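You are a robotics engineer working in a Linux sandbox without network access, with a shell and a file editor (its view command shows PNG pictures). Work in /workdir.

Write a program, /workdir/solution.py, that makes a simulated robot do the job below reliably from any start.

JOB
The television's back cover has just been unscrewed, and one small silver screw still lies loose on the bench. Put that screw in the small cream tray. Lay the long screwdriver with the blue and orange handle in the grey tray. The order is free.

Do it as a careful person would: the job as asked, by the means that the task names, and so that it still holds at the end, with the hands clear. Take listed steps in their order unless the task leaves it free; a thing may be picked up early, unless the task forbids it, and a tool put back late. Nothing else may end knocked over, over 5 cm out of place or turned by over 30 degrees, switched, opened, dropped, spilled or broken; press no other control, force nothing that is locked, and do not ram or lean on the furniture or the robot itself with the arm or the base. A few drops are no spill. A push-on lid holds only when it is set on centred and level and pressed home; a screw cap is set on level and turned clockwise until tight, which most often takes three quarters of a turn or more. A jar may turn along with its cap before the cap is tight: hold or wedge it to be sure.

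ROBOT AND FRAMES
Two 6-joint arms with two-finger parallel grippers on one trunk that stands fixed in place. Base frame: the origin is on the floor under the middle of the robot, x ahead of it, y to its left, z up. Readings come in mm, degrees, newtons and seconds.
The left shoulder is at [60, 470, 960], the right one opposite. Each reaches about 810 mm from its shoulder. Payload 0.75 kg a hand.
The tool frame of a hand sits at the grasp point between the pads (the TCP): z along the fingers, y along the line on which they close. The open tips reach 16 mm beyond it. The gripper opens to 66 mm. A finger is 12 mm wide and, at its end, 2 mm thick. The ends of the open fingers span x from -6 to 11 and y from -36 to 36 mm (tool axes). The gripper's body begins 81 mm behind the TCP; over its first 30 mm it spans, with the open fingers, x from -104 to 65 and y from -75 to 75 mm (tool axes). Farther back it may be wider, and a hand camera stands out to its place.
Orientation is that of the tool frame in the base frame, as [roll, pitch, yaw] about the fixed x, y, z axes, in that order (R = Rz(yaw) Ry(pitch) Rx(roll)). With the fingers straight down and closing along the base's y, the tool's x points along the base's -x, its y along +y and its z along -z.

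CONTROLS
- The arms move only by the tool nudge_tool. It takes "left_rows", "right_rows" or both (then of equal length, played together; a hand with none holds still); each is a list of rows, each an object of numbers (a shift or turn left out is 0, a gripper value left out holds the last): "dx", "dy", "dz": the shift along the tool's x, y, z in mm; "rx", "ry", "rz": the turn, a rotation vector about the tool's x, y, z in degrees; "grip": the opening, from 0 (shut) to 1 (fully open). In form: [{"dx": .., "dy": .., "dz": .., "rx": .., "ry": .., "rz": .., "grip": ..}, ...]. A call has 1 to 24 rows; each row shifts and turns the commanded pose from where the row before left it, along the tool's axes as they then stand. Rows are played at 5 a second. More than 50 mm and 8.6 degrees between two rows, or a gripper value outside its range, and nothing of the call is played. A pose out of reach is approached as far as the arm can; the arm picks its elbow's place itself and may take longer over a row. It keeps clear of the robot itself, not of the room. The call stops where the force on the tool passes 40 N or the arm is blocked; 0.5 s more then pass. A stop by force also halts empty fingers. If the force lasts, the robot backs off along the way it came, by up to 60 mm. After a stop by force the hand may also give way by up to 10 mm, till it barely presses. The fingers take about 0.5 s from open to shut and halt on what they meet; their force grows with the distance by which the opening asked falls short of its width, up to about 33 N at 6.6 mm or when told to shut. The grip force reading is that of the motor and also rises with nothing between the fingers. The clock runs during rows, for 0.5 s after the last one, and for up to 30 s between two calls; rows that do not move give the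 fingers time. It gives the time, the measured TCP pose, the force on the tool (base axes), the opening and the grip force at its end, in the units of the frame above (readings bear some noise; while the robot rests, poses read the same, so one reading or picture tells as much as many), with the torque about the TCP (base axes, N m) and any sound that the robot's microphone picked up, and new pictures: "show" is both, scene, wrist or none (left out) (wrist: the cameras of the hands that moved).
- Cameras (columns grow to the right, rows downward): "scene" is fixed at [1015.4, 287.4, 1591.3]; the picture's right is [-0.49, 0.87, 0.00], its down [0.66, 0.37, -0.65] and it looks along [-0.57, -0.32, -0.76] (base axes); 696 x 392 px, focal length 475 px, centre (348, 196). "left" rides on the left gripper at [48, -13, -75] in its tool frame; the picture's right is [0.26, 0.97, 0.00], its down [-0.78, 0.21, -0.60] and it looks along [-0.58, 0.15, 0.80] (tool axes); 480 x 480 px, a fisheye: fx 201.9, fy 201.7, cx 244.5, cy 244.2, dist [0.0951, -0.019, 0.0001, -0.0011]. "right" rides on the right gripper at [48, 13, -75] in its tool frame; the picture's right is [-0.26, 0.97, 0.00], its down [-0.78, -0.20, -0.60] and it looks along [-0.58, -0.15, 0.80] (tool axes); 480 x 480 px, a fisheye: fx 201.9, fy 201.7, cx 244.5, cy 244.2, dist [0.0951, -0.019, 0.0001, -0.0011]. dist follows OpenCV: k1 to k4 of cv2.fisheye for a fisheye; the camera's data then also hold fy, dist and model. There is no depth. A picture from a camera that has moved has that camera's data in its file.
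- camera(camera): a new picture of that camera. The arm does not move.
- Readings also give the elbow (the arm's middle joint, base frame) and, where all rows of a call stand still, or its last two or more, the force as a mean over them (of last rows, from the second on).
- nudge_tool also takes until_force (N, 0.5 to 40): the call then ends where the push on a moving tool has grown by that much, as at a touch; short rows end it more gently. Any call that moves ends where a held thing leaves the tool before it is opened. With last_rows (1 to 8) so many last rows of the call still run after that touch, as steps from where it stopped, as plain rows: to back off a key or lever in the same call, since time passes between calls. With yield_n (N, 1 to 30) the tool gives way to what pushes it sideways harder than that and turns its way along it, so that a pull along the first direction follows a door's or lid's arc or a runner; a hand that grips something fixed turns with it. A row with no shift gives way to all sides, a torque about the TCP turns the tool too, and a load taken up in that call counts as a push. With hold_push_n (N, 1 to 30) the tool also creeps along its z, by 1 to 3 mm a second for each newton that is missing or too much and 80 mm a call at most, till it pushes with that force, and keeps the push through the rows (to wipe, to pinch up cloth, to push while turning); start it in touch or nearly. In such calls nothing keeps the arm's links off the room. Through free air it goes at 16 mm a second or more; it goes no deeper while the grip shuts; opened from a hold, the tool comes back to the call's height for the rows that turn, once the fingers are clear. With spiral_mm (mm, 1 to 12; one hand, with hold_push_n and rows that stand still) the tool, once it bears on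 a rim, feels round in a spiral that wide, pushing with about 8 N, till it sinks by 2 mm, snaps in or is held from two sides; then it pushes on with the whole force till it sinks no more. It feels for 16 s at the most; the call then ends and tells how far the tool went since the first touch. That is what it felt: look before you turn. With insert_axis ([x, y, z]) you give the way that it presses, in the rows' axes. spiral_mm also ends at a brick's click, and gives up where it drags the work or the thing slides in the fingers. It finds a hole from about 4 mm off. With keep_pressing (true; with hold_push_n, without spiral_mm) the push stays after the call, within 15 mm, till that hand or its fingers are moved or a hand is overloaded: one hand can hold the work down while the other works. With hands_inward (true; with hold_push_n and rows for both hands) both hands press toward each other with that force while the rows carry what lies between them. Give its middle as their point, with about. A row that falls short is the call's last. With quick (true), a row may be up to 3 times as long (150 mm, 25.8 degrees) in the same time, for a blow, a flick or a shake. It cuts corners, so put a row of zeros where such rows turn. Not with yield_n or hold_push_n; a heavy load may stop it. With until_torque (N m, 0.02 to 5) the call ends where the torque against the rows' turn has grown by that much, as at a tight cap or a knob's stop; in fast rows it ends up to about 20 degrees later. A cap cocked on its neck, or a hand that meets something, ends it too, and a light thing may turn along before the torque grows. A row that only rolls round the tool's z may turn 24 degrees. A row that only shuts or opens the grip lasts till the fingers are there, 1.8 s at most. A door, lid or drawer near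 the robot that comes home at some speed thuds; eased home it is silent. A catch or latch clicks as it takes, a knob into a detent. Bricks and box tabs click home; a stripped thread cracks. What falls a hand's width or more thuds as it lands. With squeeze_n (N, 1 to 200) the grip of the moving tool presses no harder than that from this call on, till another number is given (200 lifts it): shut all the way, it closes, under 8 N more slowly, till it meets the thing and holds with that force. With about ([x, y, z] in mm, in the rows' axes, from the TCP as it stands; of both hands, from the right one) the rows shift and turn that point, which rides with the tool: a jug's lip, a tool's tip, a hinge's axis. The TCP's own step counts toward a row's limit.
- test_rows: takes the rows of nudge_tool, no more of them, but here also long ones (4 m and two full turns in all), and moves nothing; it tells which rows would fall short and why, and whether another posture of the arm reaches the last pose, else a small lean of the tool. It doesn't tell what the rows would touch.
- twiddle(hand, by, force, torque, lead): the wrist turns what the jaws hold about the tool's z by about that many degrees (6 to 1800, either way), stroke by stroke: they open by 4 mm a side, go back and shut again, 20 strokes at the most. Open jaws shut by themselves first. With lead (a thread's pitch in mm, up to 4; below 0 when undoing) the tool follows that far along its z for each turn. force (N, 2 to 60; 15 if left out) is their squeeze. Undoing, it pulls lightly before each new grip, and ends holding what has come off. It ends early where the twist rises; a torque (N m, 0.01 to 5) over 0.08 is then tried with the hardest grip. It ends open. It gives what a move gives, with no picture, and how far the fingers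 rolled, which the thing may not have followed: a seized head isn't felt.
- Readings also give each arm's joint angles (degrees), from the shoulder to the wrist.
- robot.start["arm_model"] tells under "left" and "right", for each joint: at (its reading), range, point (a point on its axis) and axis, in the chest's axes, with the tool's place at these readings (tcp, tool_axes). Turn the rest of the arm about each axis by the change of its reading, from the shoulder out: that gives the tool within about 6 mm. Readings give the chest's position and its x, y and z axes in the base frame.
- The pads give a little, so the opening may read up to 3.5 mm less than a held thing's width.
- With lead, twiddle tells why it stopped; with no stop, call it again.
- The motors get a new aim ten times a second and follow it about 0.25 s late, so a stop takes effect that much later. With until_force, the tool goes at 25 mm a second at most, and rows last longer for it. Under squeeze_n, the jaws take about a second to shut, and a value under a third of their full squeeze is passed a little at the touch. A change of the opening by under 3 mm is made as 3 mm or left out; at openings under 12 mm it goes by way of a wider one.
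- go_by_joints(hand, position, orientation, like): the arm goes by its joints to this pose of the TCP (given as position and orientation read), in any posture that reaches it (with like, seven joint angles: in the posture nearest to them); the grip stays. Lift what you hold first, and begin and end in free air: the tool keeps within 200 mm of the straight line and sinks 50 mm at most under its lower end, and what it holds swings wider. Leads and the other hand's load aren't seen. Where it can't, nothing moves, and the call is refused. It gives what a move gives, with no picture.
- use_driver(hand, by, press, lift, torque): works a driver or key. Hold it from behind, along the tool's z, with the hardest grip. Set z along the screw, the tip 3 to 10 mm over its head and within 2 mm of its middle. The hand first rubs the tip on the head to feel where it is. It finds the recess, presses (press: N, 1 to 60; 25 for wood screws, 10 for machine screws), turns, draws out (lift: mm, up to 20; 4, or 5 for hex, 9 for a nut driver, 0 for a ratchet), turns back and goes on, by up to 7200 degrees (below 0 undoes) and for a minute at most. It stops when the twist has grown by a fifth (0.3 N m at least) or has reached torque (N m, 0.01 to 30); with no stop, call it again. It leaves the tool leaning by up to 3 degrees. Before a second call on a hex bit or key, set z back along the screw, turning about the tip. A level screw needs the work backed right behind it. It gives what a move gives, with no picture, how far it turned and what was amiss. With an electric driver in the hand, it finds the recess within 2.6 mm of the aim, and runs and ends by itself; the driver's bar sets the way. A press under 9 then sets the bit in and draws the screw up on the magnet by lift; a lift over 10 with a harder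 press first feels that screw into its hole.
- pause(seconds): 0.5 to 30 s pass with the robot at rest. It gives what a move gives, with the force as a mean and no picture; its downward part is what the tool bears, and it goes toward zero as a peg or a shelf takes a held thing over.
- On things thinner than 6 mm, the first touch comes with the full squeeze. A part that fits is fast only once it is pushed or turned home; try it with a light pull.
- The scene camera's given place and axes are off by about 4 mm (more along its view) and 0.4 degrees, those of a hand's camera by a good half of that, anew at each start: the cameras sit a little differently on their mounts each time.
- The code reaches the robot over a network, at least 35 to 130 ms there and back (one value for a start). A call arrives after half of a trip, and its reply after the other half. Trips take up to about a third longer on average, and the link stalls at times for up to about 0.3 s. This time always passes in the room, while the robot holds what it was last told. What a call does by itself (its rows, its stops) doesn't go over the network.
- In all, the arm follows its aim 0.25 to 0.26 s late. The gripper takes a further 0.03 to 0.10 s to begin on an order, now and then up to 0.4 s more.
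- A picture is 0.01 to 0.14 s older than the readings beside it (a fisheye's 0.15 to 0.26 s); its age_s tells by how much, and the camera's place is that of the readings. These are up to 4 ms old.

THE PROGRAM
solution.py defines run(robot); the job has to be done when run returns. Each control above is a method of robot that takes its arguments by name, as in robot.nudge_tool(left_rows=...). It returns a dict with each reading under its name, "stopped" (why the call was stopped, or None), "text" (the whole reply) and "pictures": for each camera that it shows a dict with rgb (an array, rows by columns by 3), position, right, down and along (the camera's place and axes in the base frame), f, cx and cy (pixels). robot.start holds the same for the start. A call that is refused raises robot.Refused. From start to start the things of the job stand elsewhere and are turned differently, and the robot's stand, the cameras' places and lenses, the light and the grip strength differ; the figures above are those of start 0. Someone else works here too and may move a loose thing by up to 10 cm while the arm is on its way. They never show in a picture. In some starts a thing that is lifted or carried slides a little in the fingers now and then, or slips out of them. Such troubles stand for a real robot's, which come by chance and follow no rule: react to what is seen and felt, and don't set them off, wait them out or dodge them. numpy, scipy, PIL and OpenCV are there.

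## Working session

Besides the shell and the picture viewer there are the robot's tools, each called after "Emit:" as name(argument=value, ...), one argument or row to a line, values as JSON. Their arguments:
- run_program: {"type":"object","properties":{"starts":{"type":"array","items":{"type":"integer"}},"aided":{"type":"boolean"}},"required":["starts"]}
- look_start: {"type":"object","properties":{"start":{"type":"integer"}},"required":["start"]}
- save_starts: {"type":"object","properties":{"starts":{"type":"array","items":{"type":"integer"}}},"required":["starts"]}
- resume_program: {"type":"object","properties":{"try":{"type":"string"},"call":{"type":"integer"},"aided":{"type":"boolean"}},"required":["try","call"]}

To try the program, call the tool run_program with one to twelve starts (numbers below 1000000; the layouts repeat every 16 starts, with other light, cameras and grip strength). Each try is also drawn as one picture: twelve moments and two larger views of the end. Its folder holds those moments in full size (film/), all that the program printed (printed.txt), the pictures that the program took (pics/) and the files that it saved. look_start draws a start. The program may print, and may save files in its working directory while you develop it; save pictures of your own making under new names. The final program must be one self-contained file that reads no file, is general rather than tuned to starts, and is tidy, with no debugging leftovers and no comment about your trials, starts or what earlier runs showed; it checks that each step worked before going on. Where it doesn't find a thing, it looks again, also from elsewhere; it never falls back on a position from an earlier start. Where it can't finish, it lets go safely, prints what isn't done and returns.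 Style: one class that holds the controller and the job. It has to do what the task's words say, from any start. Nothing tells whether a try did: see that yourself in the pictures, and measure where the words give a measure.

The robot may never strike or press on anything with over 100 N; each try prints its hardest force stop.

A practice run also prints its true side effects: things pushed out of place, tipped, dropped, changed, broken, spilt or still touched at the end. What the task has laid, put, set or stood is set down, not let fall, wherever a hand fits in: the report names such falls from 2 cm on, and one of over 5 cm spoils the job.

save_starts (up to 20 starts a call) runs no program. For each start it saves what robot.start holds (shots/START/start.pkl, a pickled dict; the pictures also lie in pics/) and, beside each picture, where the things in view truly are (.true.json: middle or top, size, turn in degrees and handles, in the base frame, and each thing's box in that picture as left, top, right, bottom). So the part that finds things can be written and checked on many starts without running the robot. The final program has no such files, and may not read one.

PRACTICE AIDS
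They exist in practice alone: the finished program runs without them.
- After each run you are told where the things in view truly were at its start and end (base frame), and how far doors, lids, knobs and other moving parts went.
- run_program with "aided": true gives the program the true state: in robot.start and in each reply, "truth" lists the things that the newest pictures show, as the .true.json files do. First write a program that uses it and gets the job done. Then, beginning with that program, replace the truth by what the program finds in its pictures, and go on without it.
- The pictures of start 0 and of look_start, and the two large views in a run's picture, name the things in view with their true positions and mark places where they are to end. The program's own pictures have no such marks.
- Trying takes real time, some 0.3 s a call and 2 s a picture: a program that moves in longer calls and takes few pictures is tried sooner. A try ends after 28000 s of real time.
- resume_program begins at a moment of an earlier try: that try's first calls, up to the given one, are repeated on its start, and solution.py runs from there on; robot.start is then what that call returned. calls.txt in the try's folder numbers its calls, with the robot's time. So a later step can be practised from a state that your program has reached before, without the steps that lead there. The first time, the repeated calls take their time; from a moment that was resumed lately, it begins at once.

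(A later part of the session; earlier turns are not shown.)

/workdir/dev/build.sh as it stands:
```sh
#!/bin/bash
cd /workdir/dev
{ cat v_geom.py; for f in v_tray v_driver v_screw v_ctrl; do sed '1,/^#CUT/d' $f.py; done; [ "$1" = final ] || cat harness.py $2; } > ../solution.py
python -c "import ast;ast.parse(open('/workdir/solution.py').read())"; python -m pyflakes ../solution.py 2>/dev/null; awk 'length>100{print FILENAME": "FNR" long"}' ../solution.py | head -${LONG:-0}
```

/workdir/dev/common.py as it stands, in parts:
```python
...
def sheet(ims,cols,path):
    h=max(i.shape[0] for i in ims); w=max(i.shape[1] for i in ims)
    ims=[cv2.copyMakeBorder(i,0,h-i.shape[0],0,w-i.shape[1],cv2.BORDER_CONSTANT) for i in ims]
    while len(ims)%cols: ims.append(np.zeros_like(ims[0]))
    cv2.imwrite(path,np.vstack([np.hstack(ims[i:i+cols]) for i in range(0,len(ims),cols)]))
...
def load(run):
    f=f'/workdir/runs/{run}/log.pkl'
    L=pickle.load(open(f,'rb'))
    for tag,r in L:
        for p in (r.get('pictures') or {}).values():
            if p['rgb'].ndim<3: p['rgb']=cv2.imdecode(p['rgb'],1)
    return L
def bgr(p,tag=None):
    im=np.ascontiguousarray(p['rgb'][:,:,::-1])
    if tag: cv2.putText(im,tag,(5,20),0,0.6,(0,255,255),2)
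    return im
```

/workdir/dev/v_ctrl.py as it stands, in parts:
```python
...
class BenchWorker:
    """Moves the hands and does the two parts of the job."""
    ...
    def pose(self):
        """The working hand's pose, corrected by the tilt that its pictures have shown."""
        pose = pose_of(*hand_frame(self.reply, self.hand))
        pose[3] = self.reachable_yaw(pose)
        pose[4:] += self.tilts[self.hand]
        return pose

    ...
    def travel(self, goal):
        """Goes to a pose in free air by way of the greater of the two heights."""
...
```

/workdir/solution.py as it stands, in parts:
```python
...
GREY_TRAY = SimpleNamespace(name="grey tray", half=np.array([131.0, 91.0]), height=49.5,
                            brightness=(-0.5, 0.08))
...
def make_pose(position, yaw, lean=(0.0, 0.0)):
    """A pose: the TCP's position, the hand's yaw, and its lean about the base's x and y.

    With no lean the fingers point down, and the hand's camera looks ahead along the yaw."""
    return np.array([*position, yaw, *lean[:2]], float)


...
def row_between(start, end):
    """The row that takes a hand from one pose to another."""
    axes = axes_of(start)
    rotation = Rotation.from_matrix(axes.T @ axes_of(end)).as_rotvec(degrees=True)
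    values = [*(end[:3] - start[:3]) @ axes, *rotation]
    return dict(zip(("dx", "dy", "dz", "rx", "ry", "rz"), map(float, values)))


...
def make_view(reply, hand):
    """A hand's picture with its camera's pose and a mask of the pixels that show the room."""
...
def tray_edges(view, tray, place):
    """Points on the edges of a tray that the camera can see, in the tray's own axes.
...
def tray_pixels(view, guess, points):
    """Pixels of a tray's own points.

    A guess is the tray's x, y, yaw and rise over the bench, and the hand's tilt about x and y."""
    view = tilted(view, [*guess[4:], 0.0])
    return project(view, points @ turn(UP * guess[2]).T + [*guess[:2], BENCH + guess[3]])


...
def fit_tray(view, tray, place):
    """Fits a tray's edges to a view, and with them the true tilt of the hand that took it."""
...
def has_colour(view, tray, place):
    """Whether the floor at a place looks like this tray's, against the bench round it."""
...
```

Emit:
run_program(
  starts=[102,103,104,105,106,107,108,109,110,111,112,113],
)

```text
start 102: the program ran to its end; ended at 150 s after 109 calls; force stops 0; side effects: none; picture: runs/008_start102/film.png
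truly, at the start (base frame, mm): cover screw middle [457.0, 413.0, 723.0], turned -129.0 degrees; screw tray top [308.0, 492.0, 722.0], turned -91.0 degrees; cross-head screwdriver middle [412.0, -39.0, 733.0], turned 114.0 degrees; scrap tray top [470.0, -380.0, 722.0], turned -90.0 degrees; screw tray middle [308.0, 492.0, 729.0], turned -91.0 degrees; blue mains tester middle [515.0, 524.0, 727.0], turned -87.0 degrees; television back cover middle [691.0, 103.0, 933.0], turned -59.0 degrees; scrap tray middle [470.0, -380.0, 745.0], turned -90.0 degrees; tube television middle [691.0, 103.0, 878.0], turned -59.0 degrees; yellow notebook cover middle [639.0, 568.0, 728.0], turned to -0.0 degrees (shut 0.0, open 180.0); yellow notebook middle [639.0, 567.0, 725.0], turned -80.0 degrees
truly, at the end (base frame, mm): cover screw middle [303.0, 490.0, 726.0], turned 49.0 degrees; screw tray top [308.0, 492.0, 722.0], turned -91.0 degrees; cross-head screwdriver middle [457.0, -379.0, 736.0], turned 119.0 degrees; scrap tray top [470.0, -380.0, 722.0], turned -90.0 degrees; screw tray middle [308.0, 492.0, 729.0], turned -91.0 degrees; scrap tray middle [470.0, -380.0, 745.0], turned -90.0 degrees; multimeter dial middle [531.0, -613.0, 753.0], turned to 0.0 degrees (shut 0.0, open 340.0); power supply board middle [642.0, -470.0, 727.0], turned -169.0 degrees; dark green circuit board middle [622.0, -521.0, 722.0], turned 147.0 degrees; black multimeter middle [535.0, -608.0, 735.0], turned -142.0 degrees; black lead plug middle [493.0, -643.0, 751.0], turned -142.0 degrees; black test lead middle [489.0, -619.0, 727.0]; red lead plug middle [505.0, -658.0, 750.0], turned -142.0 degrees; blue mains tester middle [515.0, 524.0, 727.0], turned -87.0 degrees; red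 test probe middle [687.0, -570.0, 735.0], turned -8.0 degrees; red test lead middle [462.0, -653.0, 722.0]
truly, parts that move: yellow notebook cover turns from 0 (shut) to 180 (open) degrees: -0 at the start, -0 to -0 on the way, -0 at the end; blue notebook cover turns from 0 (shut) to 180 (open) degrees: -0 at the start, -0 to -0 on the way, -0 at the end; timer start key slides from 0 (shut) to 2 (open) mm: -0 at the start, -0 to -0 on the way, -0 at the end; timer second key slides from 0 (shut) to 2 (open) mm: -0 at the start, -0 to -0 on the way, -0 at the end; timer minute key slides from 0 (shut) to 2 (open) mm: -0 at the start, -0 to -0 on the way, -0 at the end; multimeter dial turns from 0 (shut) to 340 (open) degrees: 0 at the start, 0 to 0 on the way, 0 at the end
Done: the screw is in the cream tray.
Setback: the fingers met something above the handle
Done: the screwdriver is in the grey tray.

start 103: the program ran to its end; ended at 160 s after 110 calls; force stops 0; side effects: none; picture: runs/008_start103/film.png
truly, at the start (base frame, mm): cover screw middle [357.0, 363.0, 723.0], turned -129.0 degrees; screw tray top [245.0, 444.0, 722.0], turned 171.0 degrees; cross-head screwdriver middle [312.0, -89.0, 733.0], turned 114.0 degrees; scrap tray top [370.0, -430.0, 722.0], turned -90.0 degrees; television back cover middle [591.0, 53.0, 933.0], turned -59.0 degrees; tube television middle [591.0, 53.0, 878.0], turned -59.0 degrees; screw tray middle [245.0, 444.0, 729.0], turned 171.0 degrees; blue mains tester middle [415.0, 474.0, 727.0], turned -87.0 degrees
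truly, at the end (base frame, mm): cover screw middle [238.0, 437.0, 726.0], turned -116.0 degrees; screw tray top [245.0, 444.0, 722.0], turned 171.0 degrees; cross-head screwdriver middle [357.0, -428.0, 736.0], turned 119.0 degrees; scrap tray top [370.0, -430.0, 722.0], turned -90.0 degrees; screw tray middle [245.0, 444.0, 729.0], turned 171.0 degrees; scrap tray middle [370.0, -430.0, 745.0], turned -90.0 degrees; multimeter dial middle [431.0, -663.0, 753.0], turned to 0.0 degrees (shut 0.0, open 340.0); power supply board middle [542.0, -520.0, 727.0], turned -169.0 degrees; dark green circuit board middle [523.0, -571.0, 722.0], turned 147.0 degrees; black multimeter middle [435.0, -658.0, 735.0], turned -142.0 degrees; blue mains tester middle [415.0, 474.0, 727.0], turned -87.0 degrees; black lead plug middle [393.0, -693.0, 751.0], turned -142.0 degrees; black test lead middle [389.0, -669.0, 727.0]; red test lead middle [362.0, -703.0, 722.0]; red test probe middle [587.0, -620.0, 735.0], turned -8.0 degrees; radio circuit board middle [559.0, -634.0, 728.0], turned -115.0 degrees
truly, parts that move: yellow notebook cover turns from 0 (shut) to 180 (open) degrees: -0 at the start, -0 to -0 on the way, -0 at the end; blue notebook cover turns from 0 (shut) to 180 (open) degrees: -0 at the start, -0 to -0 on the way, -0 at the end; timer start key slides from 0 (shut) to 2 (open) mm: -0 at the start, -0 to -0 on the way, -0 at the end; timer second key slides from 0 (shut) to 2 (open) mm: -0 at the start, -0 to -0 on the way, -0 at the end; multimeter dial turns from 0 (shut) to 340 (open) degrees: 0 at the start, 0 to 0 on the way, 0 at the end
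Done: the screw is in the cream tray.
Setback: the grey tray was not found
Done: the screwdriver is in the grey tray.

start 104: the program ran to its end; ended at 125 s after 91 calls; force stops 0; side effects: none; picture: runs/008_start104/film.png
truly, at the start (base frame, mm): screw tray top [282.0, 328.0, 722.0], turned 46.0 degrees; cross-head screwdriver middle [412.0, -39.0, 733.0], turned 114.0 degrees; scrap tray top [470.0, -380.0, 722.0], turned -90.0 degrees; screw tray middle [282.0, 328.0, 729.0], turned 46.0 degrees; television back cover middle [691.0, 103.0, 933.0], turned -59.0 degrees; tube television middle [691.0, 103.0, 878.0], turned -59.0 degrees; scrap tray middle [470.0, -380.0, 745.0], turned -90.0 degrees; blue mains tester middle [515.0, 524.0, 727.0], turned -87.0 degrees
truly, at the end (base frame, mm): cover screw middle [283.0, 329.0, 726.0], turned -58.0 degrees; screw tray top [282.0, 328.0, 722.0], turned 46.0 degrees; cross-head screwdriver middle [458.0, -380.0, 736.0], turned 119.0 degrees; scrap tray top [470.0, -380.0, 722.0], turned -90.0 degrees; screw tray middle [282.0, 328.0, 729.0], turned 46.0 degrees; scrap tray middle [470.0, -380.0, 745.0], turned -90.0 degrees; multimeter dial middle [531.0, -613.0, 753.0], turned to 0.0 degrees (shut 0.0, open 340.0); power supply board middle [642.0, -470.0, 727.0], turned -169.0 degrees; dark green circuit board middle [622.0, -521.0, 722.0], turned 147.0 degrees; black multimeter middle [535.0, -608.0, 735.0], turned -142.0 degrees; black test lead middle [489.0, -619.0, 727.0]; red test probe middle [687.0, -570.0, 735.0], turned -8.0 degrees; red test lead middle [462.0, -653.0, 722.0]; radio circuit board middle [659.0, -584.0, 728.0], turned -115.0 degrees; black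 test probe middle [686.0, -592.0, 734.0], turned -34.0 degrees; paper tape roll middle [724.0, -337.0, 726.0], turned -70.0 degrees
truly, parts that move: yellow notebook cover turns from 0 (shut) to 180 (open) degrees: -0 at the start, -0 to -0 on the way, -0 at the end; blue notebook cover turns from 0 (shut) to 180 (open) degrees: -0 at the start, -0 to -0 on the way, -0 at the end; timer start key slides from 0 (shut) to 2 (open) mm: -0 at the start, -0 to -0 on the way, -0 at the end; timer second key slides from 0 (shut) to 2 (open) mm: -0 at the start, -0 to -0 on the way, -0 at the end; timer minute key slides from 0 (shut) to 2 (open) mm: -0 at the start, -0 to -0 on the way, -0 at the end; multimeter dial turns from 0 (shut) to 340 (open) degrees: 0 at the start, 0 to 0 on the way, 0 at the end
Done: the screw is in the cream tray.
Done: the screwdriver is in the grey tray.

start 105: the program ran to its end; ended at 124 s after 90 calls; force stops 0; side effects: none; picture: runs/008_start105/film.png
truly, at the start (base frame, mm): cover screw middle [457.0, 363.0, 723.0], turned -129.0 degrees; screw tray top [280.0, 285.0, 722.0], turned 44.0 degrees; cross-head screwdriver middle [412.0, -89.0, 733.0], turned 114.0 degrees; scrap tray top [470.0, -430.0, 722.0], turned -90.0 degrees; screw tray middle [280.0, 285.0, 729.0], turned 44.0 degrees; television back cover middle [691.0, 53.0, 933.0], turned -59.0 degrees; tube television middle [691.0, 53.0, 878.0], turned -59.0 degrees; scrap tray middle [470.0, -430.0, 745.0], turned -90.0 degrees
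truly, at the end (base frame, mm): cover screw middle [280.0, 289.0, 726.0], turned 73.0 degrees; screw tray top [280.0, 285.0, 722.0], turned 44.0 degrees; cross-head screwdriver middle [460.0, -430.0, 736.0], turned 119.0 degrees; scrap tray top [470.0, -430.0, 722.0], turned -90.0 degrees; screw tray middle [280.0, 285.0, 729.0], turned 44.0 degrees; scrap tray middle [470.0, -430.0, 745.0], turned -90.0 degrees; power supply board middle [642.0, -520.0, 727.0], turned -169.0 degrees; multimeter dial middle [531.0, -663.0, 753.0], turned to 0.0 degrees (shut 0.0, open 340.0); dark green circuit board middle [623.0, -571.0, 722.0], turned 147.0 degrees; black multimeter middle [535.0, -658.0, 735.0], turned -142.0 degrees; black test lead middle [489.0, -669.0, 727.0]; red test probe middle [687.0, -620.0, 735.0], turned -8.0 degrees; radio circuit board middle [659.0, -634.0, 728.0], turned -115.0 degrees; red test lead middle [462.0, -703.0, 722.0]; black test probe middle [686.0, -642.0, 734.0], turned -34.0 degrees; paper tape roll middle [724.0, -387.0, 726.0], turned -70.0 degrees
truly, parts that move: yellow notebook cover turns from 0 (shut) to 180 (open) degrees: -0 at the start, -0 to -0 on the way, -0 at the end; blue notebook cover turns from 0 (shut) to 180 (open) degrees: -0 at the start, -0 to -0 on the way, -0 at the end; timer start key slides from 0 (shut) to 2 (open) mm: -0 at the start, -0 to -0 on the way, -0 at the end; timer second key slides from 0 (shut) to 2 (open) mm: -0 at the start, -0 to -0 on the way, -0 at the end; timer minute key slides from 0 (shut) to 2 (open) mm: -0 at the start, -0 to -0 on the way, -0 at the end; multimeter dial turns from 0 (shut) to 340 (open) degrees: 0 at the start, 0 to 0 on the way, 0 at the end
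Done: the screw is in the cream tray.
Done: the screwdriver is in the grey tray.

start 106: the program ran to its end; ended at 584 s after 623 calls; force stops 0; side effects: none; picture: runs/008_start106/film.png
truly, at the start (base frame, mm): screw tray top [232.0, 376.0, 722.0], turned -92.0 degrees; cross-head screwdriver middle [362.0, 11.0, 733.0], turned 114.0 degrees; scrap tray top [420.0, -330.0, 722.0], turned -90.0 degrees; screw tray middle [232.0, 376.0, 729.0], turned -92.0 degrees; television back cover middle [641.0, 153.0, 933.0], turned -59.0 degrees; tube television middle [641.0, 153.0, 878.0], turned -59.0 degrees; scrap tray middle [420.0, -330.0, 745.0], turned -90.0 degrees; blue mains tester middle [465.0, 574.0, 727.0], turned -87.0 degrees; red battery middle [635.0, -231.0, 725.0], turned 73.0 degrees
truly, at the end (base frame, mm): cover screw middle [406.0, 462.0, 723.0], turned -141.0 degrees; screw tray top [232.0, 376.0, 722.0], turned -92.0 degrees; cross-head screwdriver middle [408.0, -330.0, 736.0], turned 119.0 degrees; scrap tray top [420.0, -330.0, 722.0], turned -90.0 degrees; scrap tray middle [420.0, -330.0, 745.0], turned -90.0 degrees; multimeter dial middle [481.0, -563.0, 753.0], turned to 0.0 degrees (shut 0.0, open 340.0); power supply board middle [592.0, -420.0, 727.0], turned -169.0 degrees; dark green circuit board middle [572.0, -471.0, 722.0], turned 147.0 degrees; black multimeter middle [485.0, -558.0, 735.0], turned -142.0 degrees; black lead plug middle [443.0, -593.0, 751.0], turned -142.0 degrees; black test lead middle [439.0, -569.0, 727.0]; red lead plug middle [455.0, -608.0, 750.0], turned -142.0 degrees; red test probe middle [637.0, -520.0, 735.0], turned -8.0 degrees; screw tray middle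 [232.0, 376.0, 729.0], turned -92.0 degrees; red test lead middle [412.0, -603.0, 722.0]; radio circuit board middle [609.0, -534.0, 728.0], turned -115.0 degrees
truly, parts that move: yellow notebook cover turns from 0 (shut) to 180 (open) degrees: -0 at the start, -0 to -0 on the way, -0 at the end; blue notebook cover turns from 0 (shut) to 180 (open) degrees: -0 at the start, -0 to -0 on the way, -0 at the end; timer start key slides from 0 (shut) to 2 (open) mm: -0 at the start, -0 to -0 on the way, -0 at the end; timer second key slides from 0 (shut) to 2 (open) mm: -0 at the start, -0 to -0 on the way, -0 at the end; timer minute key slides from 0 (shut) to 2 (open) mm: -0 at the start, -0 to -0 on the way, -0 at the end; multimeter dial turns from 0 (shut) to 340 (open) degrees: 0 at the start, 0 to 0 on the way, 0 at the end
Setback: the fingers met something above the tray's floor
Setback: the fingers met something above the tray's floor
Setback: the fingers met something above the tray's floor
Setback: the fingers met something above the tray's floor
Setback: the fingers met something above the tray's floor
Setback: the fingers met something above the tray's floor
Setback: the fingers met something above the tray's floor
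Setback: the fingers met something above the tray's floor
Not done: the screw is not seen in the cream tray.
Done: the screwdriver is in the grey tray.

start 107: the program ran to its end; ended at 121 s after 90 calls; force stops 0; side effects: none; picture: runs/008_start107/film.png
truly, at the start (base frame, mm): screw tray top [257.0, 358.0, 722.0], turned -83.0 degrees; cross-head screwdriver middle [362.0, -39.0, 733.0], turned 114.0 degrees; scrap tray top [420.0, -380.0, 722.0], turned -90.0 degrees; television back cover middle [641.0, 103.0, 933.0], turned -59.0 degrees; screw tray middle [257.0, 358.0, 729.0], turned -83.0 degrees; tube television middle [641.0, 103.0, 878.0], turned -59.0 degrees; scrap tray middle [420.0, -380.0, 745.0], turned -90.0 degrees; red battery middle [635.0, -281.0, 725.0], turned 73.0 degrees
truly, at the end (base frame, mm): cover screw middle [257.0, 361.0, 726.0], turned -84.0 degrees; screw tray top [257.0, 358.0, 722.0], turned -83.0 degrees; cross-head screwdriver middle [408.0, -379.0, 736.0], turned 119.0 degrees; scrap tray top [420.0, -380.0, 722.0], turned -90.0 degrees; screw tray middle [257.0, 358.0, 729.0], turned -83.0 degrees; scrap tray middle [420.0, -380.0, 745.0], turned -90.0 degrees; multimeter dial middle [481.0, -613.0, 753.0], turned to 0.0 degrees (shut 0.0, open 340.0); power supply board middle [592.0, -470.0, 727.0], turned -169.0 degrees; dark green circuit board middle [572.0, -521.0, 722.0], turned 147.0 degrees; black multimeter middle [485.0, -608.0, 735.0], turned -142.0 degrees; black lead plug middle [443.0, -643.0, 751.0], turned -142.0 degrees; black test lead middle [439.0, -619.0, 727.0]; red test probe middle [637.0, -570.0, 735.0], turned -8.0 degrees; red test lead middle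 [412.0, -653.0, 722.0]; radio circuit board middle [609.0, -584.0, 728.0], turned -115.0 degrees; black test probe middle [636.0, -592.0, 734.0], turned -34.0 degrees
truly, parts that move: yellow notebook cover turns from 0 (shut) to 180 (open) degrees: -0 at the start, -0 to -0 on the way, -0 at the end; blue notebook cover turns from 0 (shut) to 180 (open) degrees: -0 at the start, -0 to -0 on the way, -0 at the end; timer start key slides from 0 (shut) to 2 (open) mm: -0 at the start, -0 to -0 on the way, -0 at the end; timer second key slides from 0 (shut) to 2 (open) mm: -0 at the start, -0 to -0 on the way, -0 at the end; timer minute key slides from 0 (shut) to 2 (open) mm: -0 at the start, -0 to -0 on the way, -0 at the end; multimeter dial turns from 0 (shut) to 340 (open) degrees: 0 at the start, 0 to 0 on the way, 0 at the end
Done: the screw is in the cream tray.
Done: the screwdriver is in the grey tray.

start 108: the program ran to its end; ended at 120 s after 90 calls; force stops 0; side effects: none; picture: runs/008_start108/film.png
truly, at the start (base frame, mm): screw tray top [271.0, 388.0, 722.0], turned 133.0 degrees; cross-head screwdriver middle [412.0, 11.0, 733.0], turned 114.0 degrees; screw tray middle [271.0, 388.0, 729.0], turned 133.0 degrees; television back cover middle [691.0, 153.0, 933.0], turned -59.0 degrees; tube television middle [691.0, 153.0, 878.0], turned -59.0 degrees; scrap tray middle [470.0, -330.0, 745.0], turned -90.0 degrees; blue mains tester middle [515.0, 574.0, 727.0], turned -87.0 degrees; yellow notebook cover middle [639.0, 618.0, 728.0], turned to -0.0 degrees (shut 0.0, open 180.0); yellow notebook middle [639.0, 617.0, 725.0], turned -80.0 degrees
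truly, at the end (base frame, mm): cover screw middle [273.0, 393.0, 726.0], turned -74.0 degrees; screw tray top [271.0, 388.0, 722.0], turned 133.0 degrees; cross-head screwdriver middle [460.0, -330.0, 736.0], turned 119.0 degrees; scrap tray top [470.0, -330.0, 722.0], turned -90.0 degrees; screw tray middle [271.0, 388.0, 729.0], turned 133.0 degrees; scrap tray middle [470.0, -330.0, 745.0], turned -90.0 degrees; power supply board middle [642.0, -420.0, 727.0], turned -169.0 degrees; multimeter dial middle [531.0, -563.0, 753.0], turned to 0.0 degrees (shut 0.0, open 340.0); dark green circuit board middle [622.0, -471.0, 722.0], turned 147.0 degrees; black multimeter middle [535.0, -558.0, 735.0], turned -142.0 degrees; black test lead middle [489.0, -569.0, 727.0]; red test probe middle [687.0, -520.0, 735.0], turned -8.0 degrees; radio circuit board middle [659.0, -534.0, 728.0], turned -115.0 degrees; red test lead middle [462.0, -603.0, 722.0]; black test probe middle [686.0, -542.0, 734.0], turned -34.0 degrees; paper tape roll middle [724.0, -287.0, 726.0], turned -70.0 degrees
truly, parts that move: yellow notebook cover turns from 0 (shut) to 180 (open) degrees: -0 at the start, -0 to -0 on the way, -0 at the end; blue notebook cover turns from 0 (shut) to 180 (open) degrees: -0 at the start, -0 to -0 on the way, -0 at the end; timer start key slides from 0 (shut) to 2 (open) mm: -0 at the start, -0 to -0 on the way, -0 at the end; timer second key slides from 0 (shut) to 2 (open) mm: -0 at the start, -0 to -0 on the way, -0 at the end; multimeter dial turns from 0 (shut) to 340 (open) degrees: 0 at the start, 0 to 0 on the way, 0 at the end
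Done: the screw is in the cream tray.
Done: the screwdriver is in the grey tray.

start 109: the program ran to its end; ended at 138 s after 102 calls; force stops 1, the hardest at 50 N; side effects: none; picture: runs/008_start109/film.png
truly, at the start (base frame, mm): cover screw middle [457.0, 463.0, 723.0], turned -129.0 degrees; screw tray top [272.0, 445.0, 722.0], turned -30.0 degrees; cross-head screwdriver middle [412.0, 11.0, 733.0], turned 114.0 degrees; scrap tray top [470.0, -330.0, 722.0], turned -90.0 degrees; television back cover middle [691.0, 153.0, 933.0], turned -59.0 degrees; screw tray middle [272.0, 445.0, 729.0], turned -30.0 degrees; tube television middle [691.0, 153.0, 878.0], turned -59.0 degrees; scrap tray middle [470.0, -330.0, 745.0], turned -90.0 degrees; blue mains tester middle [515.0, 574.0, 727.0], turned -87.0 degrees
truly, at the end (base frame, mm): cover screw middle [268.0, 442.0, 726.0], turned 54.0 degrees; screw tray top [272.0, 445.0, 722.0], turned -30.0 degrees; cross-head screwdriver middle [454.0, -331.0, 736.0], turned 120.0 degrees; scrap tray top [469.0, -330.0, 722.0], turned -90.0 degrees; screw tray middle [272.0, 445.0, 729.0], turned -30.0 degrees; scrap tray middle [469.0, -330.0, 745.0], turned -90.0 degrees; multimeter dial middle [531.0, -563.0, 753.0], turned to 0.0 degrees (shut 0.0, open 340.0); power supply board middle [642.0, -420.0, 727.0], turned -169.0 degrees; dark green circuit board middle [622.0, -471.0, 722.0], turned 147.0 degrees; black multimeter middle [535.0, -558.0, 735.0], turned -142.0 degrees; black lead plug middle [493.0, -593.0, 751.0], turned -142.0 degrees; black test lead middle [489.0, -569.0, 727.0]; red lead plug middle [505.0, -608.0, 750.0], turned -142.0 degrees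; red test lead middle [462.0, -603.0, 722.0]; red test probe middle [687.0, -520.0, 735.0], turned -8.0 degrees; radio circuit board middle [659.0, -534.0, 728.0], turned -115.0 degrees
truly, parts that move: yellow notebook cover turns from 0 (shut) to 180 (open) degrees: -0 at the start, -0 to -0 on the way, -0 at the end; blue notebook cover turns from 0 (shut) to 180 (open) degrees: -0 at the start, -0 to -0 on the way, -0 at the end; timer start key slides from 0 (shut) to 2 (open) mm: -0 at the start, -0 to -0 on the way, -0 at the end; timer second key slides from 0 (shut) to 2 (open) mm: -0 at the start, -0 to -0 on the way, -0 at the end; timer minute key slides from 0 (shut) to 2 (open) mm: -0 at the start, -0 to -0 on the way, -0 at the end; multimeter dial turns from 0 (shut) to 340 (open) degrees: 0 at the start, 0 to 0 on the way, 0 at the end
Done: the screw is in the cream tray.
Done: the screwdriver is in the grey tray.

start 110: the program ran to its end; ended at 144 s after 105 calls; force stops 0; side effects: none; picture: runs/008_start110/film.png
truly, at the start (base frame, mm): cover screw middle [457.0, 463.0, 723.0], turned -129.0 degrees; screw tray top [275.0, 437.0, 722.0], turned 40.0 degrees; cross-head screwdriver middle [412.0, 11.0, 733.0], turned 114.0 degrees; scrap tray top [470.0, -330.0, 722.0], turned -90.0 degrees; television back cover middle [691.0, 153.0, 933.0], turned -59.0 degrees; screw tray middle [275.0, 437.0, 729.0], turned 40.0 degrees; tube television middle [691.0, 153.0, 878.0], turned -59.0 degrees; scrap tray middle [470.0, -330.0, 745.0], turned -90.0 degrees; blue mains tester middle [515.0, 574.0, 727.0], turned -87.0 degrees
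truly, at the end (base frame, mm): cover screw middle [272.0, 439.0, 726.0], turned -56.0 degrees; screw tray top [275.0, 437.0, 722.0], turned 40.0 degrees; cross-head screwdriver middle [460.0, -329.0, 736.0], turned 119.0 degrees; scrap tray top [470.0, -330.0, 722.0], turned -90.0 degrees; screw tray middle [275.0, 437.0, 729.0], turned 40.0 degrees; scrap tray middle [470.0, -330.0, 745.0], turned -90.0 degrees; multimeter dial middle [531.0, -563.0, 753.0], turned to 0.0 degrees (shut 0.0, open 340.0); power supply board middle [642.0, -420.0, 727.0], turned -169.0 degrees; dark green circuit board middle [622.0, -471.0, 722.0], turned 147.0 degrees; black multimeter middle [535.0, -558.0, 735.0], turned -142.0 degrees; black test lead middle [489.0, -569.0, 727.0]; red test probe middle [687.0, -520.0, 735.0], turned -8.0 degrees; red test lead middle [462.0, -603.0, 722.0]; radio circuit board middle [659.0, -534.0, 728.0], turned -115.0 degrees; black test probe middle [686.0, -542.0, 734.0], turned -34.0 degrees; paper tape roll middle [724.0, -287.0, 726.0], turned -70.0 degrees
truly, parts that move: yellow notebook cover turns from 0 (shut) to 180 (open) degrees: -0 at the start, -0 to -0 on the way, -0 at the end; blue notebook cover turns from 0 (shut) to 180 (open) degrees: -0 at the start, -0 to -0 on the way, -0 at the end; timer start key slides from 0 (shut) to 2 (open) mm: -0 at the start, -0 to -0 on the way, -0 at the end; timer second key slides from 0 (shut) to 2 (open) mm: -0 at the start, -0 to -0 on the way, -0 at the end; timer minute key slides from 0 (shut) to 2 (open) mm: -0 at the start, -0 to -0 on the way, -0 at the end; multimeter dial turns from 0 (shut) to 340 (open) degrees: 0 at the start, 0 to 0 on the way, 0 at the end
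Done: the screw is in the cream tray.
Setback: the fingers met something above the handle
Done: the screwdriver is in the grey tray.

start 111: the program ran to its end; ended at 136 s after 104 calls; force stops 0; side effects: none; picture: runs/008_start111/film.png
truly, at the start (base frame, mm): cover screw middle [457.0, 463.0, 723.0], turned -129.0 degrees; screw tray top [260.0, 469.0, 722.0], turned -107.0 degrees; cross-head screwdriver middle [412.0, 11.0, 733.0], turned 114.0 degrees; scrap tray top [470.0, -330.0, 722.0], turned -90.0 degrees; screw tray middle [260.0, 469.0, 729.0], turned -107.0 degrees; scrap tray middle [470.0, -330.0, 745.0], turned -90.0 degrees; television back cover middle [691.0, 153.0, 933.0], turned -59.0 degrees; tube television middle [691.0, 153.0, 878.0], turned -59.0 degrees; blue mains tester middle [515.0, 574.0, 727.0], turned -87.0 degrees
truly, at the end (base frame, mm): cover screw middle [260.0, 458.0, 726.0], turned -61.0 degrees; screw tray top [260.0, 469.0, 722.0], turned -107.0 degrees; cross-head screwdriver middle [459.0, -329.0, 736.0], turned 120.0 degrees; scrap tray top [470.0, -330.0, 722.0], turned -90.0 degrees; screw tray middle [260.0, 469.0, 729.0], turned -107.0 degrees; scrap tray middle [470.0, -330.0, 745.0], turned -90.0 degrees; multimeter dial middle [531.0, -563.0, 753.0], turned to 0.0 degrees (shut 0.0, open 340.0); power supply board middle [642.0, -420.0, 727.0], turned -169.0 degrees; dark green circuit board middle [623.0, -471.0, 722.0], turned 147.0 degrees; black multimeter middle [535.0, -558.0, 735.0], turned -142.0 degrees; black test lead middle [489.0, -569.0, 727.0]; red test probe middle [687.0, -520.0, 735.0], turned -8.0 degrees; red test lead middle [462.0, -603.0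, 722.0]; radio circuit board middle [659.0, -534.0, 728.0], turned -115.0 degrees; black test probe middle [686.0, -542.0, 734.0], turned -34.0 degrees; paper tape roll middle [724.0, -287.0, 726.0], turned -70.0 degrees
truly, parts that move: yellow notebook cover turns from 0 (shut) to 180 (open) degrees: -0 at the start, -0 to -0 on the way, -0 at the end; blue notebook cover turns from 0 (shut) to 180 (open) degrees: -0 at the start, -0 to -0 on the way, -0 at the end; timer start key slides from 0 (shut) to 2 (open) mm: -0 at the start, -0 to -0 on the way, -0 at the end; timer second key slides from 0 (shut) to 2 (open) mm: -0 at the start, -0 to -0 on the way, -0 at the end; timer minute key slides from 0 (shut) to 2 (open) mm: -0 at the start, -0 to -0 on the way, -0 at the end; multimeter dial turns from 0 (shut) to 340 (open) degrees: 0 at the start, 0 to 0 on the way, 0 at the end
Done: the screw is in the cream tray.
Done: the screwdriver is in the grey tray.

start 112: the program ran to its end; ended at 182 s after 130 calls; force stops 0; side effects: none; picture: runs/008_start112/film.png
truly, at the start (base frame, mm): cover screw middle [557.0, 363.0, 723.0], turned -129.0 degrees; screw tray top [355.0, 268.0, 722.0], turned 85.0 degrees; cross-head screwdriver middle [512.0, -89.0, 733.0], turned 114.0 degrees; scrap tray top [570.0, -430.0, 722.0], turned -90.0 degrees; screw tray middle [355.0, 268.0, 729.0], turned 85.0 degrees; television back cover middle [791.0, 53.0, 933.0], turned -59.0 degrees
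truly, at the end (base frame, mm): cover screw middle [356.0, 265.0, 726.0], turned -91.0 degrees; screw tray top [355.0, 268.0, 722.0], turned 85.0 degrees; cross-head screwdriver middle [556.0, -429.0, 736.0], turned 122.0 degrees; scrap tray top [570.0, -430.0, 722.0], turned -90.0 degrees; scrap tray middle [570.0, -430.0, 745.0], turned -90.0 degrees; screw tray middle [355.0, 268.0, 729.0], turned 85.0 degrees; multimeter dial middle [631.0, -663.0, 753.0], turned to 0.0 degrees (shut 0.0, open 340.0); power supply board middle [742.0, -520.0, 727.0], turned -169.0 degrees; dark green circuit board middle [723.0, -571.0, 722.0], turned 147.0 degrees; black multimeter middle [635.0, -658.0, 735.0], turned -142.0 degrees; black test lead middle [589.0, -669.0, 727.0]; red test probe middle [787.0, -620.0, 735.0], turned -8.0 degrees; red test lead middle [562.0, -703.0, 722.0]; radio circuit board middle [759.0, -634.0, 728.0], turned -115.0 degrees; black test probe middle [786.0, -642.0, 734.0], turned -34.0 degrees; red battery middle [785.0, -331.0, 725.0], turned 73.0 degrees
truly, parts that move: yellow notebook cover turns from 0 (shut) to 180 (open) degrees: -0 at the start, -0 to -0 on the way, -0 at the end; blue notebook cover turns from 0 (shut) to 180 (open) degrees: -0 at the start, -0 to -0 on the way, -0 at the end; timer minute key slides from 0 (shut) to 2 (open) mm: -0 at the start, -0 to -0 on the way, -0 at the end; timer start key slides from 0 (shut) to 2 (open) mm: -0 at the start, -0 to -0 on the way, -0 at the end; timer second key slides from 0 (shut) to 2 (open) mm: -0 at the start, -0 to -0 on the way, -0 at the end; multimeter dial turns from 0 (shut) to 340 (open) degrees: 0 at the start, 0 to 0 on the way, 0 at the end
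Done: the screw is in the cream tray.
Setback: the held thing slipped out
Done: the screwdriver is in the grey tray.

start 113: the program ran to its end; ended at 572 s after 585 calls; force stops 0; side effects: none; picture: runs/008_start113/film.png
truly, at the start (base frame, mm): cover screw middle [407.0, 413.0, 723.0], turned -129.0 degrees; screw tray top [230.0, 354.0, 722.0], turned 55.0 degrees; cross-head screwdriver middle [362.0, -39.0, 733.0], turned 114.0 degrees; scrap tray top [420.0, -380.0, 722.0], turned -90.0 degrees; television back cover middle [641.0, 103.0, 933.0], turned -59.0 degrees; blue mains tester middle [465.0, 524.0, 727.0], turned -87.0 degrees; screw tray middle [230.0, 354.0, 729.0], turned 55.0 degrees; tube television middle [641.0, 103.0, 878.0], turned -59.0 degrees; yellow notebook cover middle [589.0, 568.0, 728.0], turned to -0.0 degrees (shut 0.0, open 180.0); yellow notebook middle [589.0, 567.0, 725.0], turned -80.0 degrees; scrap tray middle [420.0, -380.0, 745.0], turned -90.0 degrees; red battery middle [635.0, -281.0, 725.0], turned 73.0 degrees
truly, at the end (base frame, mm): cover screw middle [413.0, 413.0, 723.0], turned 9.0 degrees; screw tray top [230.0, 354.0, 722.0], turned 55.0 degrees; cross-head screwdriver middle [410.0, -379.0, 736.0], turned 120.0 degrees; scrap tray top [420.0, -380.0, 722.0], turned -90.0 degrees; scrap tray middle [420.0, -380.0, 745.0], turned -90.0 degrees; power supply board middle [592.0, -470.0, 727.0], turned -169.0 degrees; multimeter dial middle [481.0, -613.0, 753.0], turned to 0.0 degrees (shut 0.0, open 340.0); dark green circuit board middle [572.0, -521.0, 722.0], turned 147.0 degrees; black multimeter middle [485.0, -608.0, 735.0], turned -142.0 degrees; blue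 mains tester middle [465.0, 524.0, 727.0], turned -87.0 degrees; black test lead middle [439.0, -619.0, 727.0]; screw tray middle [230.0, 354.0, 729.0], turned 55.0 degrees; red test probe middle [637.0, -570.0, 735.0], turned -8.0 degrees; radio circuit board middle [609.0, -584.0, 728.0], turned -115.0 degrees; red test lead middle [412.0, -653.0, 722.0]; black test probe middle [636.0, -592.0, 734.0], turned -34.0 degrees
truly, parts that move: yellow notebook cover turns from 0 (shut) to 180 (open) degrees: -0 at the start, -0 to -0 on the way, -0 at the end; blue notebook cover turns from 0 (shut) to 180 (open) degrees: -0 at the start, -0 to -0 on the way, -0 at the end; timer start key slides from 0 (shut) to 2 (open) mm: -0 at the start, -0 to -0 on the way, -0 at the end; multimeter dial turns from 0 (shut) to 340 (open) degrees: 0 at the start, 0 to 0 on the way, 0 at the end
Setback: the fingers met something above the tray's floor
Setback: the fingers met something above the tray's floor
Setback: the fingers met something above the tray's floor
Setback: the fingers met something above the tray's floor
Setback: the fingers met something above the tray's floor
Setback: the fingers met something above the tray's floor
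Setback: the fingers met something above the tray's floor
Setback: the fingers met something above the tray's floor
Not done: the screw is not seen in the cream tray.
Done: the screwdriver is in the grey tray.
```

```bash
cd /workdir
cat > dev/tr.sh <<'E'
#!/bin/bash
# usage: tr.sh run from to
awk -v a=$2 -v b=$3 '/^[0-9]/{n=$1} n>=a&&n<=b' /workdir/runs/$1/trace.txt | sed 's/put_screw>//;s/lay_driver>//;s/>play//;s/>travel//;s/, /,/g' | cut -c1-${W:-150}
E
chmod +x dev/tr.sh; for s in 106 113; do n=$(grep -m1 'place_screw>lower' runs/008_start$s/trace.txt | cut -d' ' -f1); dev/tr.sh 008_start$s $((n-3)) $((n+6)); echo; done;  for s in 102 110; do n=$(grep -m1 '^[0-9.]* [0-9.]* rise' runs/008_start$s/trace.txt | cut -d' ' -f1); dev/tr.sh 008_start$s $((n-5)) $((n-1)); echo; done; grep -B3 -A2 stopped runs/008_start109/trace.txt | sed 's/put_screw>//;s/lay_driver>//;s/>play//;s/>travel//;s/, /,/g' | cut -c1-200; grep -A1 'find_tray.*look>play' runs/008_start103/trace.txt | grep -v '^--' | tail -n +5 | sed 's/.*look>play//' | cut -c1-80
```

```text
27 36.0 place_screw>move [234.1,379.8,783.2,0.0,0.1,-0.3] F [11.7,-4.3,-7.8] w 2.3 33.2 
28 37.4 place_screw>move [236.4,375.5,769.3,0.1,-0.6,-1.5] F [5.2,-1.2,8.0] w 2.3 33.1 
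29 38.4 place_screw>move [229.7,379.7,765.7,-0.0,0.3,0.6] F [-4.9,1.7,4.9] w 2.3 33.5 
30 39.4 place_screw>lower [229.7,379.7,765.6,-0.0,0.3,0.6] F [-4.8,2.3,5.6] w 2.3 33.1 
31 40.1 place_screw>lower [229.8,379.7,765.6,-0.0,0.3,0.6] F [-4.6,1.8,5.1] w 2.3 33.1 
32 40.9 place_screw>lower [229.8,379.7,765.6,-0.0,0.3,0.6] F [-4.1,1.4,4.9] w 2.3 32.8 
33 41.6 place_screw>lower [229.9,379.7,765.6,0.1,0.3,0.6] F [-3.9,1.1,5.6] w 2.3 33.0 
34 42.4 place_screw>lower [229.9,379.7,765.6,0.1,0.3,0.6] F [-4.7,1.1,5.4] w 2.3 33.3 
35 43.1 place_screw>lower [230.0,379.7,765.6,0.1,0.3,0.6] F [-3.4,1.4,5.5] w 2.3 33.2 
36 44.1 place_screw>lower [230.0,379.6,765.5,0.1,0.3,0.6] F [-2.2,0.6,4.9] w 2.3 33.3 

30 40.4 place_screw>move [229.3,350.7,782.6,-0.1,0.2,-0.3] F [9.4,-3.8,-8.8] w 2.5 21.8 
31 41.7 place_screw>move [231.5,346.3,771.2,-0.1,-0.9,-1.2] F [2.2,-1.7,7.7] w 2.5 22.1 
32 42.9 place_screw>move [228.6,349.4,766.9,-0.0,-0.2,-0.2] F [-1.9,0.0,4.5] w 2.5 22.9 
33 43.9 place_screw>lower [228.5,349.5,766.9,-0.0,-0.2,-0.2] F [-1.7,0.2,5.1] w 2.5 21.4 
34 44.9 place_screw>lower [228.5,349.6,766.8,-0.0,-0.2,-0.2] F [-1.8,0.1,4.6] w 2.5 21.8 
35 45.9 place_screw>lower [228.5,349.6,766.8,-0.0,-0.2,-0.2] F [-1.7,0.2,4.6] w 2.5 22.6 
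36 46.9 place_screw>lower [228.5,349.7,766.7,-0.0,-0.2,-0.2] F [-2.3,-0.1,5.4] w 2.5 21.6 
37 47.6 place_screw>lower [228.4,349.7,766.7,0.1,-0.2,-0.2] F [-1.8,0.2,5.6] w 2.5 22.5 
38 48.6 place_screw>lower [228.4,349.8,766.7,0.1,-0.2,-0.1] F [-1.7,0.3,5.6] w 2.5 22.1 
39 49.6 place_screw>lower [228.4,349.8,766.6,0.1,-0.2,-0.1] F [-2.6,1.0,4.4] w 2.5 21.8 

54 76.5 pick_driver>move [450.3,-124.6,794.0,115.1,2.3,-7.8] F [4.6,4.5,6.3] w 48.0 0.0 
55 77.3 pick_driver>look [450.1,-124.8,793.7,115.1,2.3,-7.8] F [3.3,3.2,4.7] w 48.0 0.0 
    see_driver ([415.0,-46.6,732.0],[115.1,-0.9,0.7,4.6])
56 78.8 pick_driver>move [445.3,-126.2,774.9,115.1,0.3,-7.5] F [-12.1,-12.6,4.0] w 48.0 0.1 
57 80.1 pick_driver>move [449.2,-121.5,778.2,115.0,0.5,-8.5] F [-13.4,-13.9,2.7] w 48.0 0.1 
58 81.1 pick_driver>lower [450.3,-119.2,776.0,115.3,1.1,-8.7] F [-2.3,-3.2,5.8] w 48.0 0.1 

53 73.6 pick_driver>move [446.7,-73.0,794.9,116.5,4.5,-8.2] F [4.0,5.0,6.4] w 48.0 0.1 
54 74.4 pick_driver>look [446.6,-73.2,794.6,116.5,4.5,-8.2] F [2.8,4.4,5.0] w 48.0 0.1 
    see_driver ([412.5,2.3,734.0],[116.1,-0.3,0.7,4.7])
55 75.9 pick_driver>move [447.1,-75.7,775.8,116.0,3.6,-8.3] F [-6.3,-7.2,4.4] w 48.0 0.1 
56 77.0 pick_driver>move [447.6,-72.8,776.9,116.0,3.6,-8.3] F [-15.6,-16.9,2.3] w 48.0 0.2 
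57 78.0 pick_driver>lower [449.5,-69.9,775.8,116.0,4.2,-9.2] F [1.8,1.5,5.2] w 48.0 0.0 

27 39.4 pick_screw>lower [453.8,465.4,737.5,-52.6,0.1,0.1] F [-6.6,0.6,6.6] w 28.1 0.0 
28 40.1 pick_screw>lower [453.7,465.2,736.1,-52.6,0.1,0.1] F [-8.7,0.1,9.7] w 28.1 0.7 
29 41.0 pick_screw>lower [453.9,465.3,736.0,-52.7,0.1,0.1] F [-10.1,0.7,14.2] w 28.4 1.2 
30 41.9 pick_screw>grasp [451.9,461.4,735.8,-52.7,-0.1,0.1] F [1.8,-0.1,-0.8] w 7.0 0.0 stopped in row 1 (left hand): the force on the tool passed its limit at 50 N (the readings are from after the st
31 43.1 pick_screw>grasp [451.0,461.1,735.7,-52.6,-0.2,0.4] F [-1.7,-1.2,-0.4] w 2.3 25.0 
32 44.7 place_screw>rise>move [445.8,461.4,770.1,-52.6,-0.1,2.1] F [5.1,-0.4,-9.7] w 2.3 25.3 
```

```bash
cd /workdir; sed -n '/creamover/,/creamafter/p' runs/005_start1/trace.txt | cut -c1-130 | head -8; cd dev; python - <<'E'
from common import *
L=load('008_start106')
print(L[30][1]['text'][:1500]); print(L[30][1].keys())
L=load('008_start103')
for t,r in L:
    if 'lay_driver' in t and 'Setback' not in t and r.get('pictures'): print(t, r['right_position'], r['left_position'])
E
grep -A1 'lay_driver>find_tray.*look>play' ../runs/008_start103/trace.txt | grep see_ | cut -c1-80; grep -c . ../runs/008_start103/trace.txt
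```

```text
creamover t 18.6 at [253.  354.5 787.4] err [ 3.   0.5 -2.6] rot [ 0.4  0.1 -0.1] F [9.5, -4.3, -7.9] w 2.6 21.2 None
 t 20.5 at [239.6 351.4 761.7] err [12.6 -2.1 15.1] rot [-0.4 -1.1 -0.1] F [2.8, 0.7, 7.2] w 2.6 20.6 None
touch t 21.3 at [239.3 351.5 760.9] err [12.3 -2.  16.3] rot [-0.3 -1.1 -0.1] F [2.1, 0.6, 8.7] w 2.6 21.2 None
touch t 22.1 at [239.2 351.6 760.8] err [12.2 -1.9 18.2] rot [-0.3 -1.  -0.1] F [3.3, 0.9, 7.8] w 2.6 21.1 None
ease t 23.1 at [237.6 352.4 760.8] err [10.6 -1.1 15.2] rot [-0.1 -0.7 -0.1] F [3.5, -0.8, -6.0] w 2.6 21.5 None
open t 24.5 at [237.2 352.6 760.8] err [10.2 -0.9 15.2] rot [-0.  -0.6 -0.1] F [0.4, -1.1, -5.8] w 19.5 0.1 None
creamafter t 26.5 at [249.5 355.2 841.1] err [ 4.5  1.2 11.1] rot [ 0.6  0.4 -0.2] F [-0.1, -1.2, -11.8] w 19.5 0.0 None
t: 39.4
left_position: [229.7, 379.7, 765.6]
left_orientation: [179.7, -0.6, -180.0]
left_force: [-4.8, 2.3, 5.6]
left_torque: [-0.07, -0.12, -0.04]
left_gripper_width: 2.3
left_gripper_force: 33.1
left_joint angles: [28.0, 7.6, 0.0, 153.7, 0.2, 19.4, 27.8]
left_elbow: [146.9, 423.9, 1250.0]
right_position: [347.9, -66.8, 1005.4]
right_orientation: [-179.4, -0.4, -179.9]
right_force: [7.6, 11.1, 7.0]
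right_torque: [-0.37, 0.18, 0.0]
right_gripper_width: 66.0
right_gripper_force: 0.1
right_joint angles: [54.5, 29.2, 0.0, 58.5, 0.0, 93.1, 54.4]
right_elbow: [175.0, -308.9, 1193.0]
left joints allow a turn about the tool's z of: [0.0, -70.0]
chest position: [0.0, 0.2, 960.0]
chest axes: [[1.0, 0.0, 0.0], [0.0, 1.0, 0.0], [0.0, 0.0, 1.0]]
dict_keys(['stopped', 'text', 't', 'left_position', 'left_orientation', 'left_force', 'left_torque', 'left_gripper_width', 'left_gripper_force', 'left_joint angles', 'left_elbow', 'right_position', 'right_orientation', 'right_force', 'right_torque', 'right_gripper_width', 'right_gripper_force', 'right_joint angles', 'right_elbow', "left joints allow a turn about the tool's z of", 'chest position', 'chest axes', 'pictures'])
lay_driver>find_tray>survey>look [399.6, -341.5, 984.0] [273.5, 438.7, 898.3]
lay_driver>find_tray>look_at_tray>look_at>look [368.7, -395.2, 909.9] [273.9, 438.5, 898.8]
lay_driver>find_driver>look [368.5, -395.2, 909.6] [273.9, 438.5, 898.9]
lay_driver>find_driver>look_at>look [335.8, -172.7, 885.5] [274.1, 438.5, 899.2]
lay_driver>pick_driver>look [343.2, -168.5, 793.9] [274.3, 438.6, 899.3]
lay_driver>place_driver>plan_laying>look [346.1, -170.3, 814.5] [274.4, 438.6, 900.1]
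lay_driver>place_driver>plan_laying>look [398.7, -503.6, 814.1] [274.5, 438.6, 900.3]
lay_driver>place_driver>plan_laying>find_tray>look_at_tray>look_at>look [373.4, -397.8, 903.0] [274.5, 438.6, 900.4]
lay_driver>place_driver>plan_laying>find_tray>survey>look [396.8, -341.4, 986.5] [274.5, 438.6, 900.5]
lay_driver>place_driver>plan_laying>find_tray>survey>look [282.1, -100.1, 979.3] [274.7, 438.5, 900.5]
lay_driver>place_driver>plan_laying>find_tray>survey>look [328.3, -256.3, 942.5] [274.7, 438.5, 900.6]
lay_driver>place_driver>plan_laying>find_tray>look_at_tray>look_at>look [367.7, -395.3, 909.8] [274.7, 438.5, 900.7]
lay_driver>place_driver>plan_laying>find_tray>survey>look [477.4, -458.7, 974.3] [274.7, 438.5, 900.7]
lay_driver>place_driver>plan_laying>look [403.8, -342.9, 969.8] [274.7, 438.5, 900.8]
lay_driver>place_driver>plan_laying>look [395.5, -504.6, 814.1] [274.7, 438.5, 900.8]
lay_driver>place_driver>plan_laying>look [397.8, -504.8, 811.8] [274.7, 438.5, 900.9]
lay_driver>look_at>look [404.7, -508.1, 883.6] [274.8, 438.5, 901.0]
144
```

```bash
cd /workdir/dev; cat > t19.py <<'E'
from common import *
from v_ctrl import *
np.set_printoptions(precision=2,suppress=True,linewidth=200)
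L=load('008_start103'); ims=[]
for t,r in L:
    if 'plan_laying' in t and r.get('pictures'):
        v=make_view(r,'right'); f=fit_tray(v,GREY_TRAY,np.array([370,-430,90.])); print(t[24:],f.place,f.tilt,f.sides,has_colour(v,GREY_TRAY,f.place))
        im=bgr(r['pictures']['right']); 
        for p in tray_pixels(v,np.r_[f.place,0,f.tilt],tray_edges(v,GREY_TRAY,f.place)[0]): cv2.circle(im,tuple(p.astype(int).tolist()),1,(0,255,0),-1)
        ims.append(im)
sheet(ims[1:4],3,'/workdir/pics/a.png')
E
python t19.py; grep -n 'see_tray\|see_driver' ../runs/008_start103/trace.txt | sed -n '5,22p' | cut -c1-90
cat > /tmp/exp.py <<'E'


def run(robot):
    w = BenchWorker(robot)
    w.travel(make_pose([300, 380, 800], 0))
    first = True
    for x, y in [(230, 376), (200, 376), (230, 470)]:
        line = []
        for yaw, lean in [(0,0),(0,8),(0,16),(0,24),(-30,0),(30,0),(60,0),(-60,0),(90,0),(-90,0)]:
            here = w.pose()
            poses = [here, make_pose([x, y, 785], yaw, [0, lean]), make_pose([x, y, 760], yaw, [0, lean]), make_pose([x, y, 734], yaw, [0, lean])]
            r = robot.test_rows(left_rows=[row_between(a, b) for a, b in zip(poses, poses[1:])])
            if first or (yaw, lean, x, y) == (90, 0, 230, 376): print({k: v for k, v in r.items() if k != "pictures"}); first = False
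            line.append((yaw, lean, "short" in r["text"] and r["text"].count("short")))
        print(x, y, line)
E
./build.sh final; cat /tmp/exp.py >> ../solution.py
```

```text
plan_laying>look [ 371.42 -428.2    90.  ] [-0.36  0.17] [0.  0.  0.  0.1] False
plan_laying>look [ 373.64 -431.93   88.87] [-1.76 -0.49] [0.38 0.56 0.6  0.82] False
plan_laying>find_tray>look_at_tray>look_at>look [ 368.54 -430.37   89.02] [-0.88 -0.42] [0.13 0.58 0.63 0.79] True
plan_laying>find_tray>survey>look [ 367.84 -428.81   89.52] [-0.68 -0.58] [0.41 0.42 0.46 0.65] True
plan_laying>find_tray>survey>look [ 358.48 -415.23   90.81] [-2.09 -0.91] [0.   0.   0.28 0.31] False
plan_laying>find_tray>survey>look [ 365.9  -430.38   88.91] [ 0.02 -0.93] [0.   0.52 0.56 0.59] True
plan_laying>find_tray>look_at_tray>look_at>look [ 368.41 -410.31   89.27] [-1.   -0.39] [0.29 0.33 0.48 0.67] True
plan_laying>find_tray>survey>look [ 370.36 -430.37   89.4 ] [-1.33 -0.48] [0.   0.44 0.64 0.71] True
plan_laying>look [ 369.39 -428.4    89.56] [-0.63 -0.92] [0.43 0.43 0.61 0.68] True
plan_laying>look [ 374.06 -431.24   88.6 ] [-1.19 -0.22] [0.61 0.7  0.71 0.81] False
plan_laying>look [ 376.08 -431.31   88.82] [-1.7  -0.74] [0.12 0.56 0.68 0.81] False
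54:    see_tray ([368.1, -430.3, 89.5], [-1.0, -0.6], [0.51, 0.58, 0.67, 0.7])
58:    see_tray ([369.0, -430.8, 89.0], [0.0, 0.1], [0.57, 0.63, 0.68, 0.73])
60:    see_driver ([316.0, -88.2, 737.1], [114.8, 1.0, 0.8, 4.3])
63:    see_driver ([311.9, -92.4, 736.6], [113.6, 0.7, 0.7, 5.2])
68:    see_driver ([313.3, -94.5, 737.5], [113.6, 0.8, 1.0, 4.8])
82:    see_driver ([314.9, -92.6, 808.7], [112.6, -1.3, 1.4, 4.2])
87:    see_driver ([358.7, -430.2, 810.2], [118.2, -1.7, 1.5, 4.2])
88:    see_tray None
93:    see_tray None
96:    see_tray None
99:    see_tray None
102:    see_tray ([366.1, -430.6, 88.9], [0.9, -0.5], [0.0, 0.48, 0.61, 0.61])
106:    see_tray None
109:    see_tray None
112:    see_driver ([403.2, -261.1, 942.1], [90.6, -11.4, 1.7, 4.2])
117:    see_driver ([355.6, -430.7, 796.3], [118.1, -6.7, 1.3, 4.1])
118:    see_tray ([374.0, -431.2, 88.6], [-1.1, 0.8], [0.62, 0.67, 0.7, 0.8])
122:    see_driver ([359.1, -427.9, 803.1], [116.5, -0.3, 1.3, 4.1])
```

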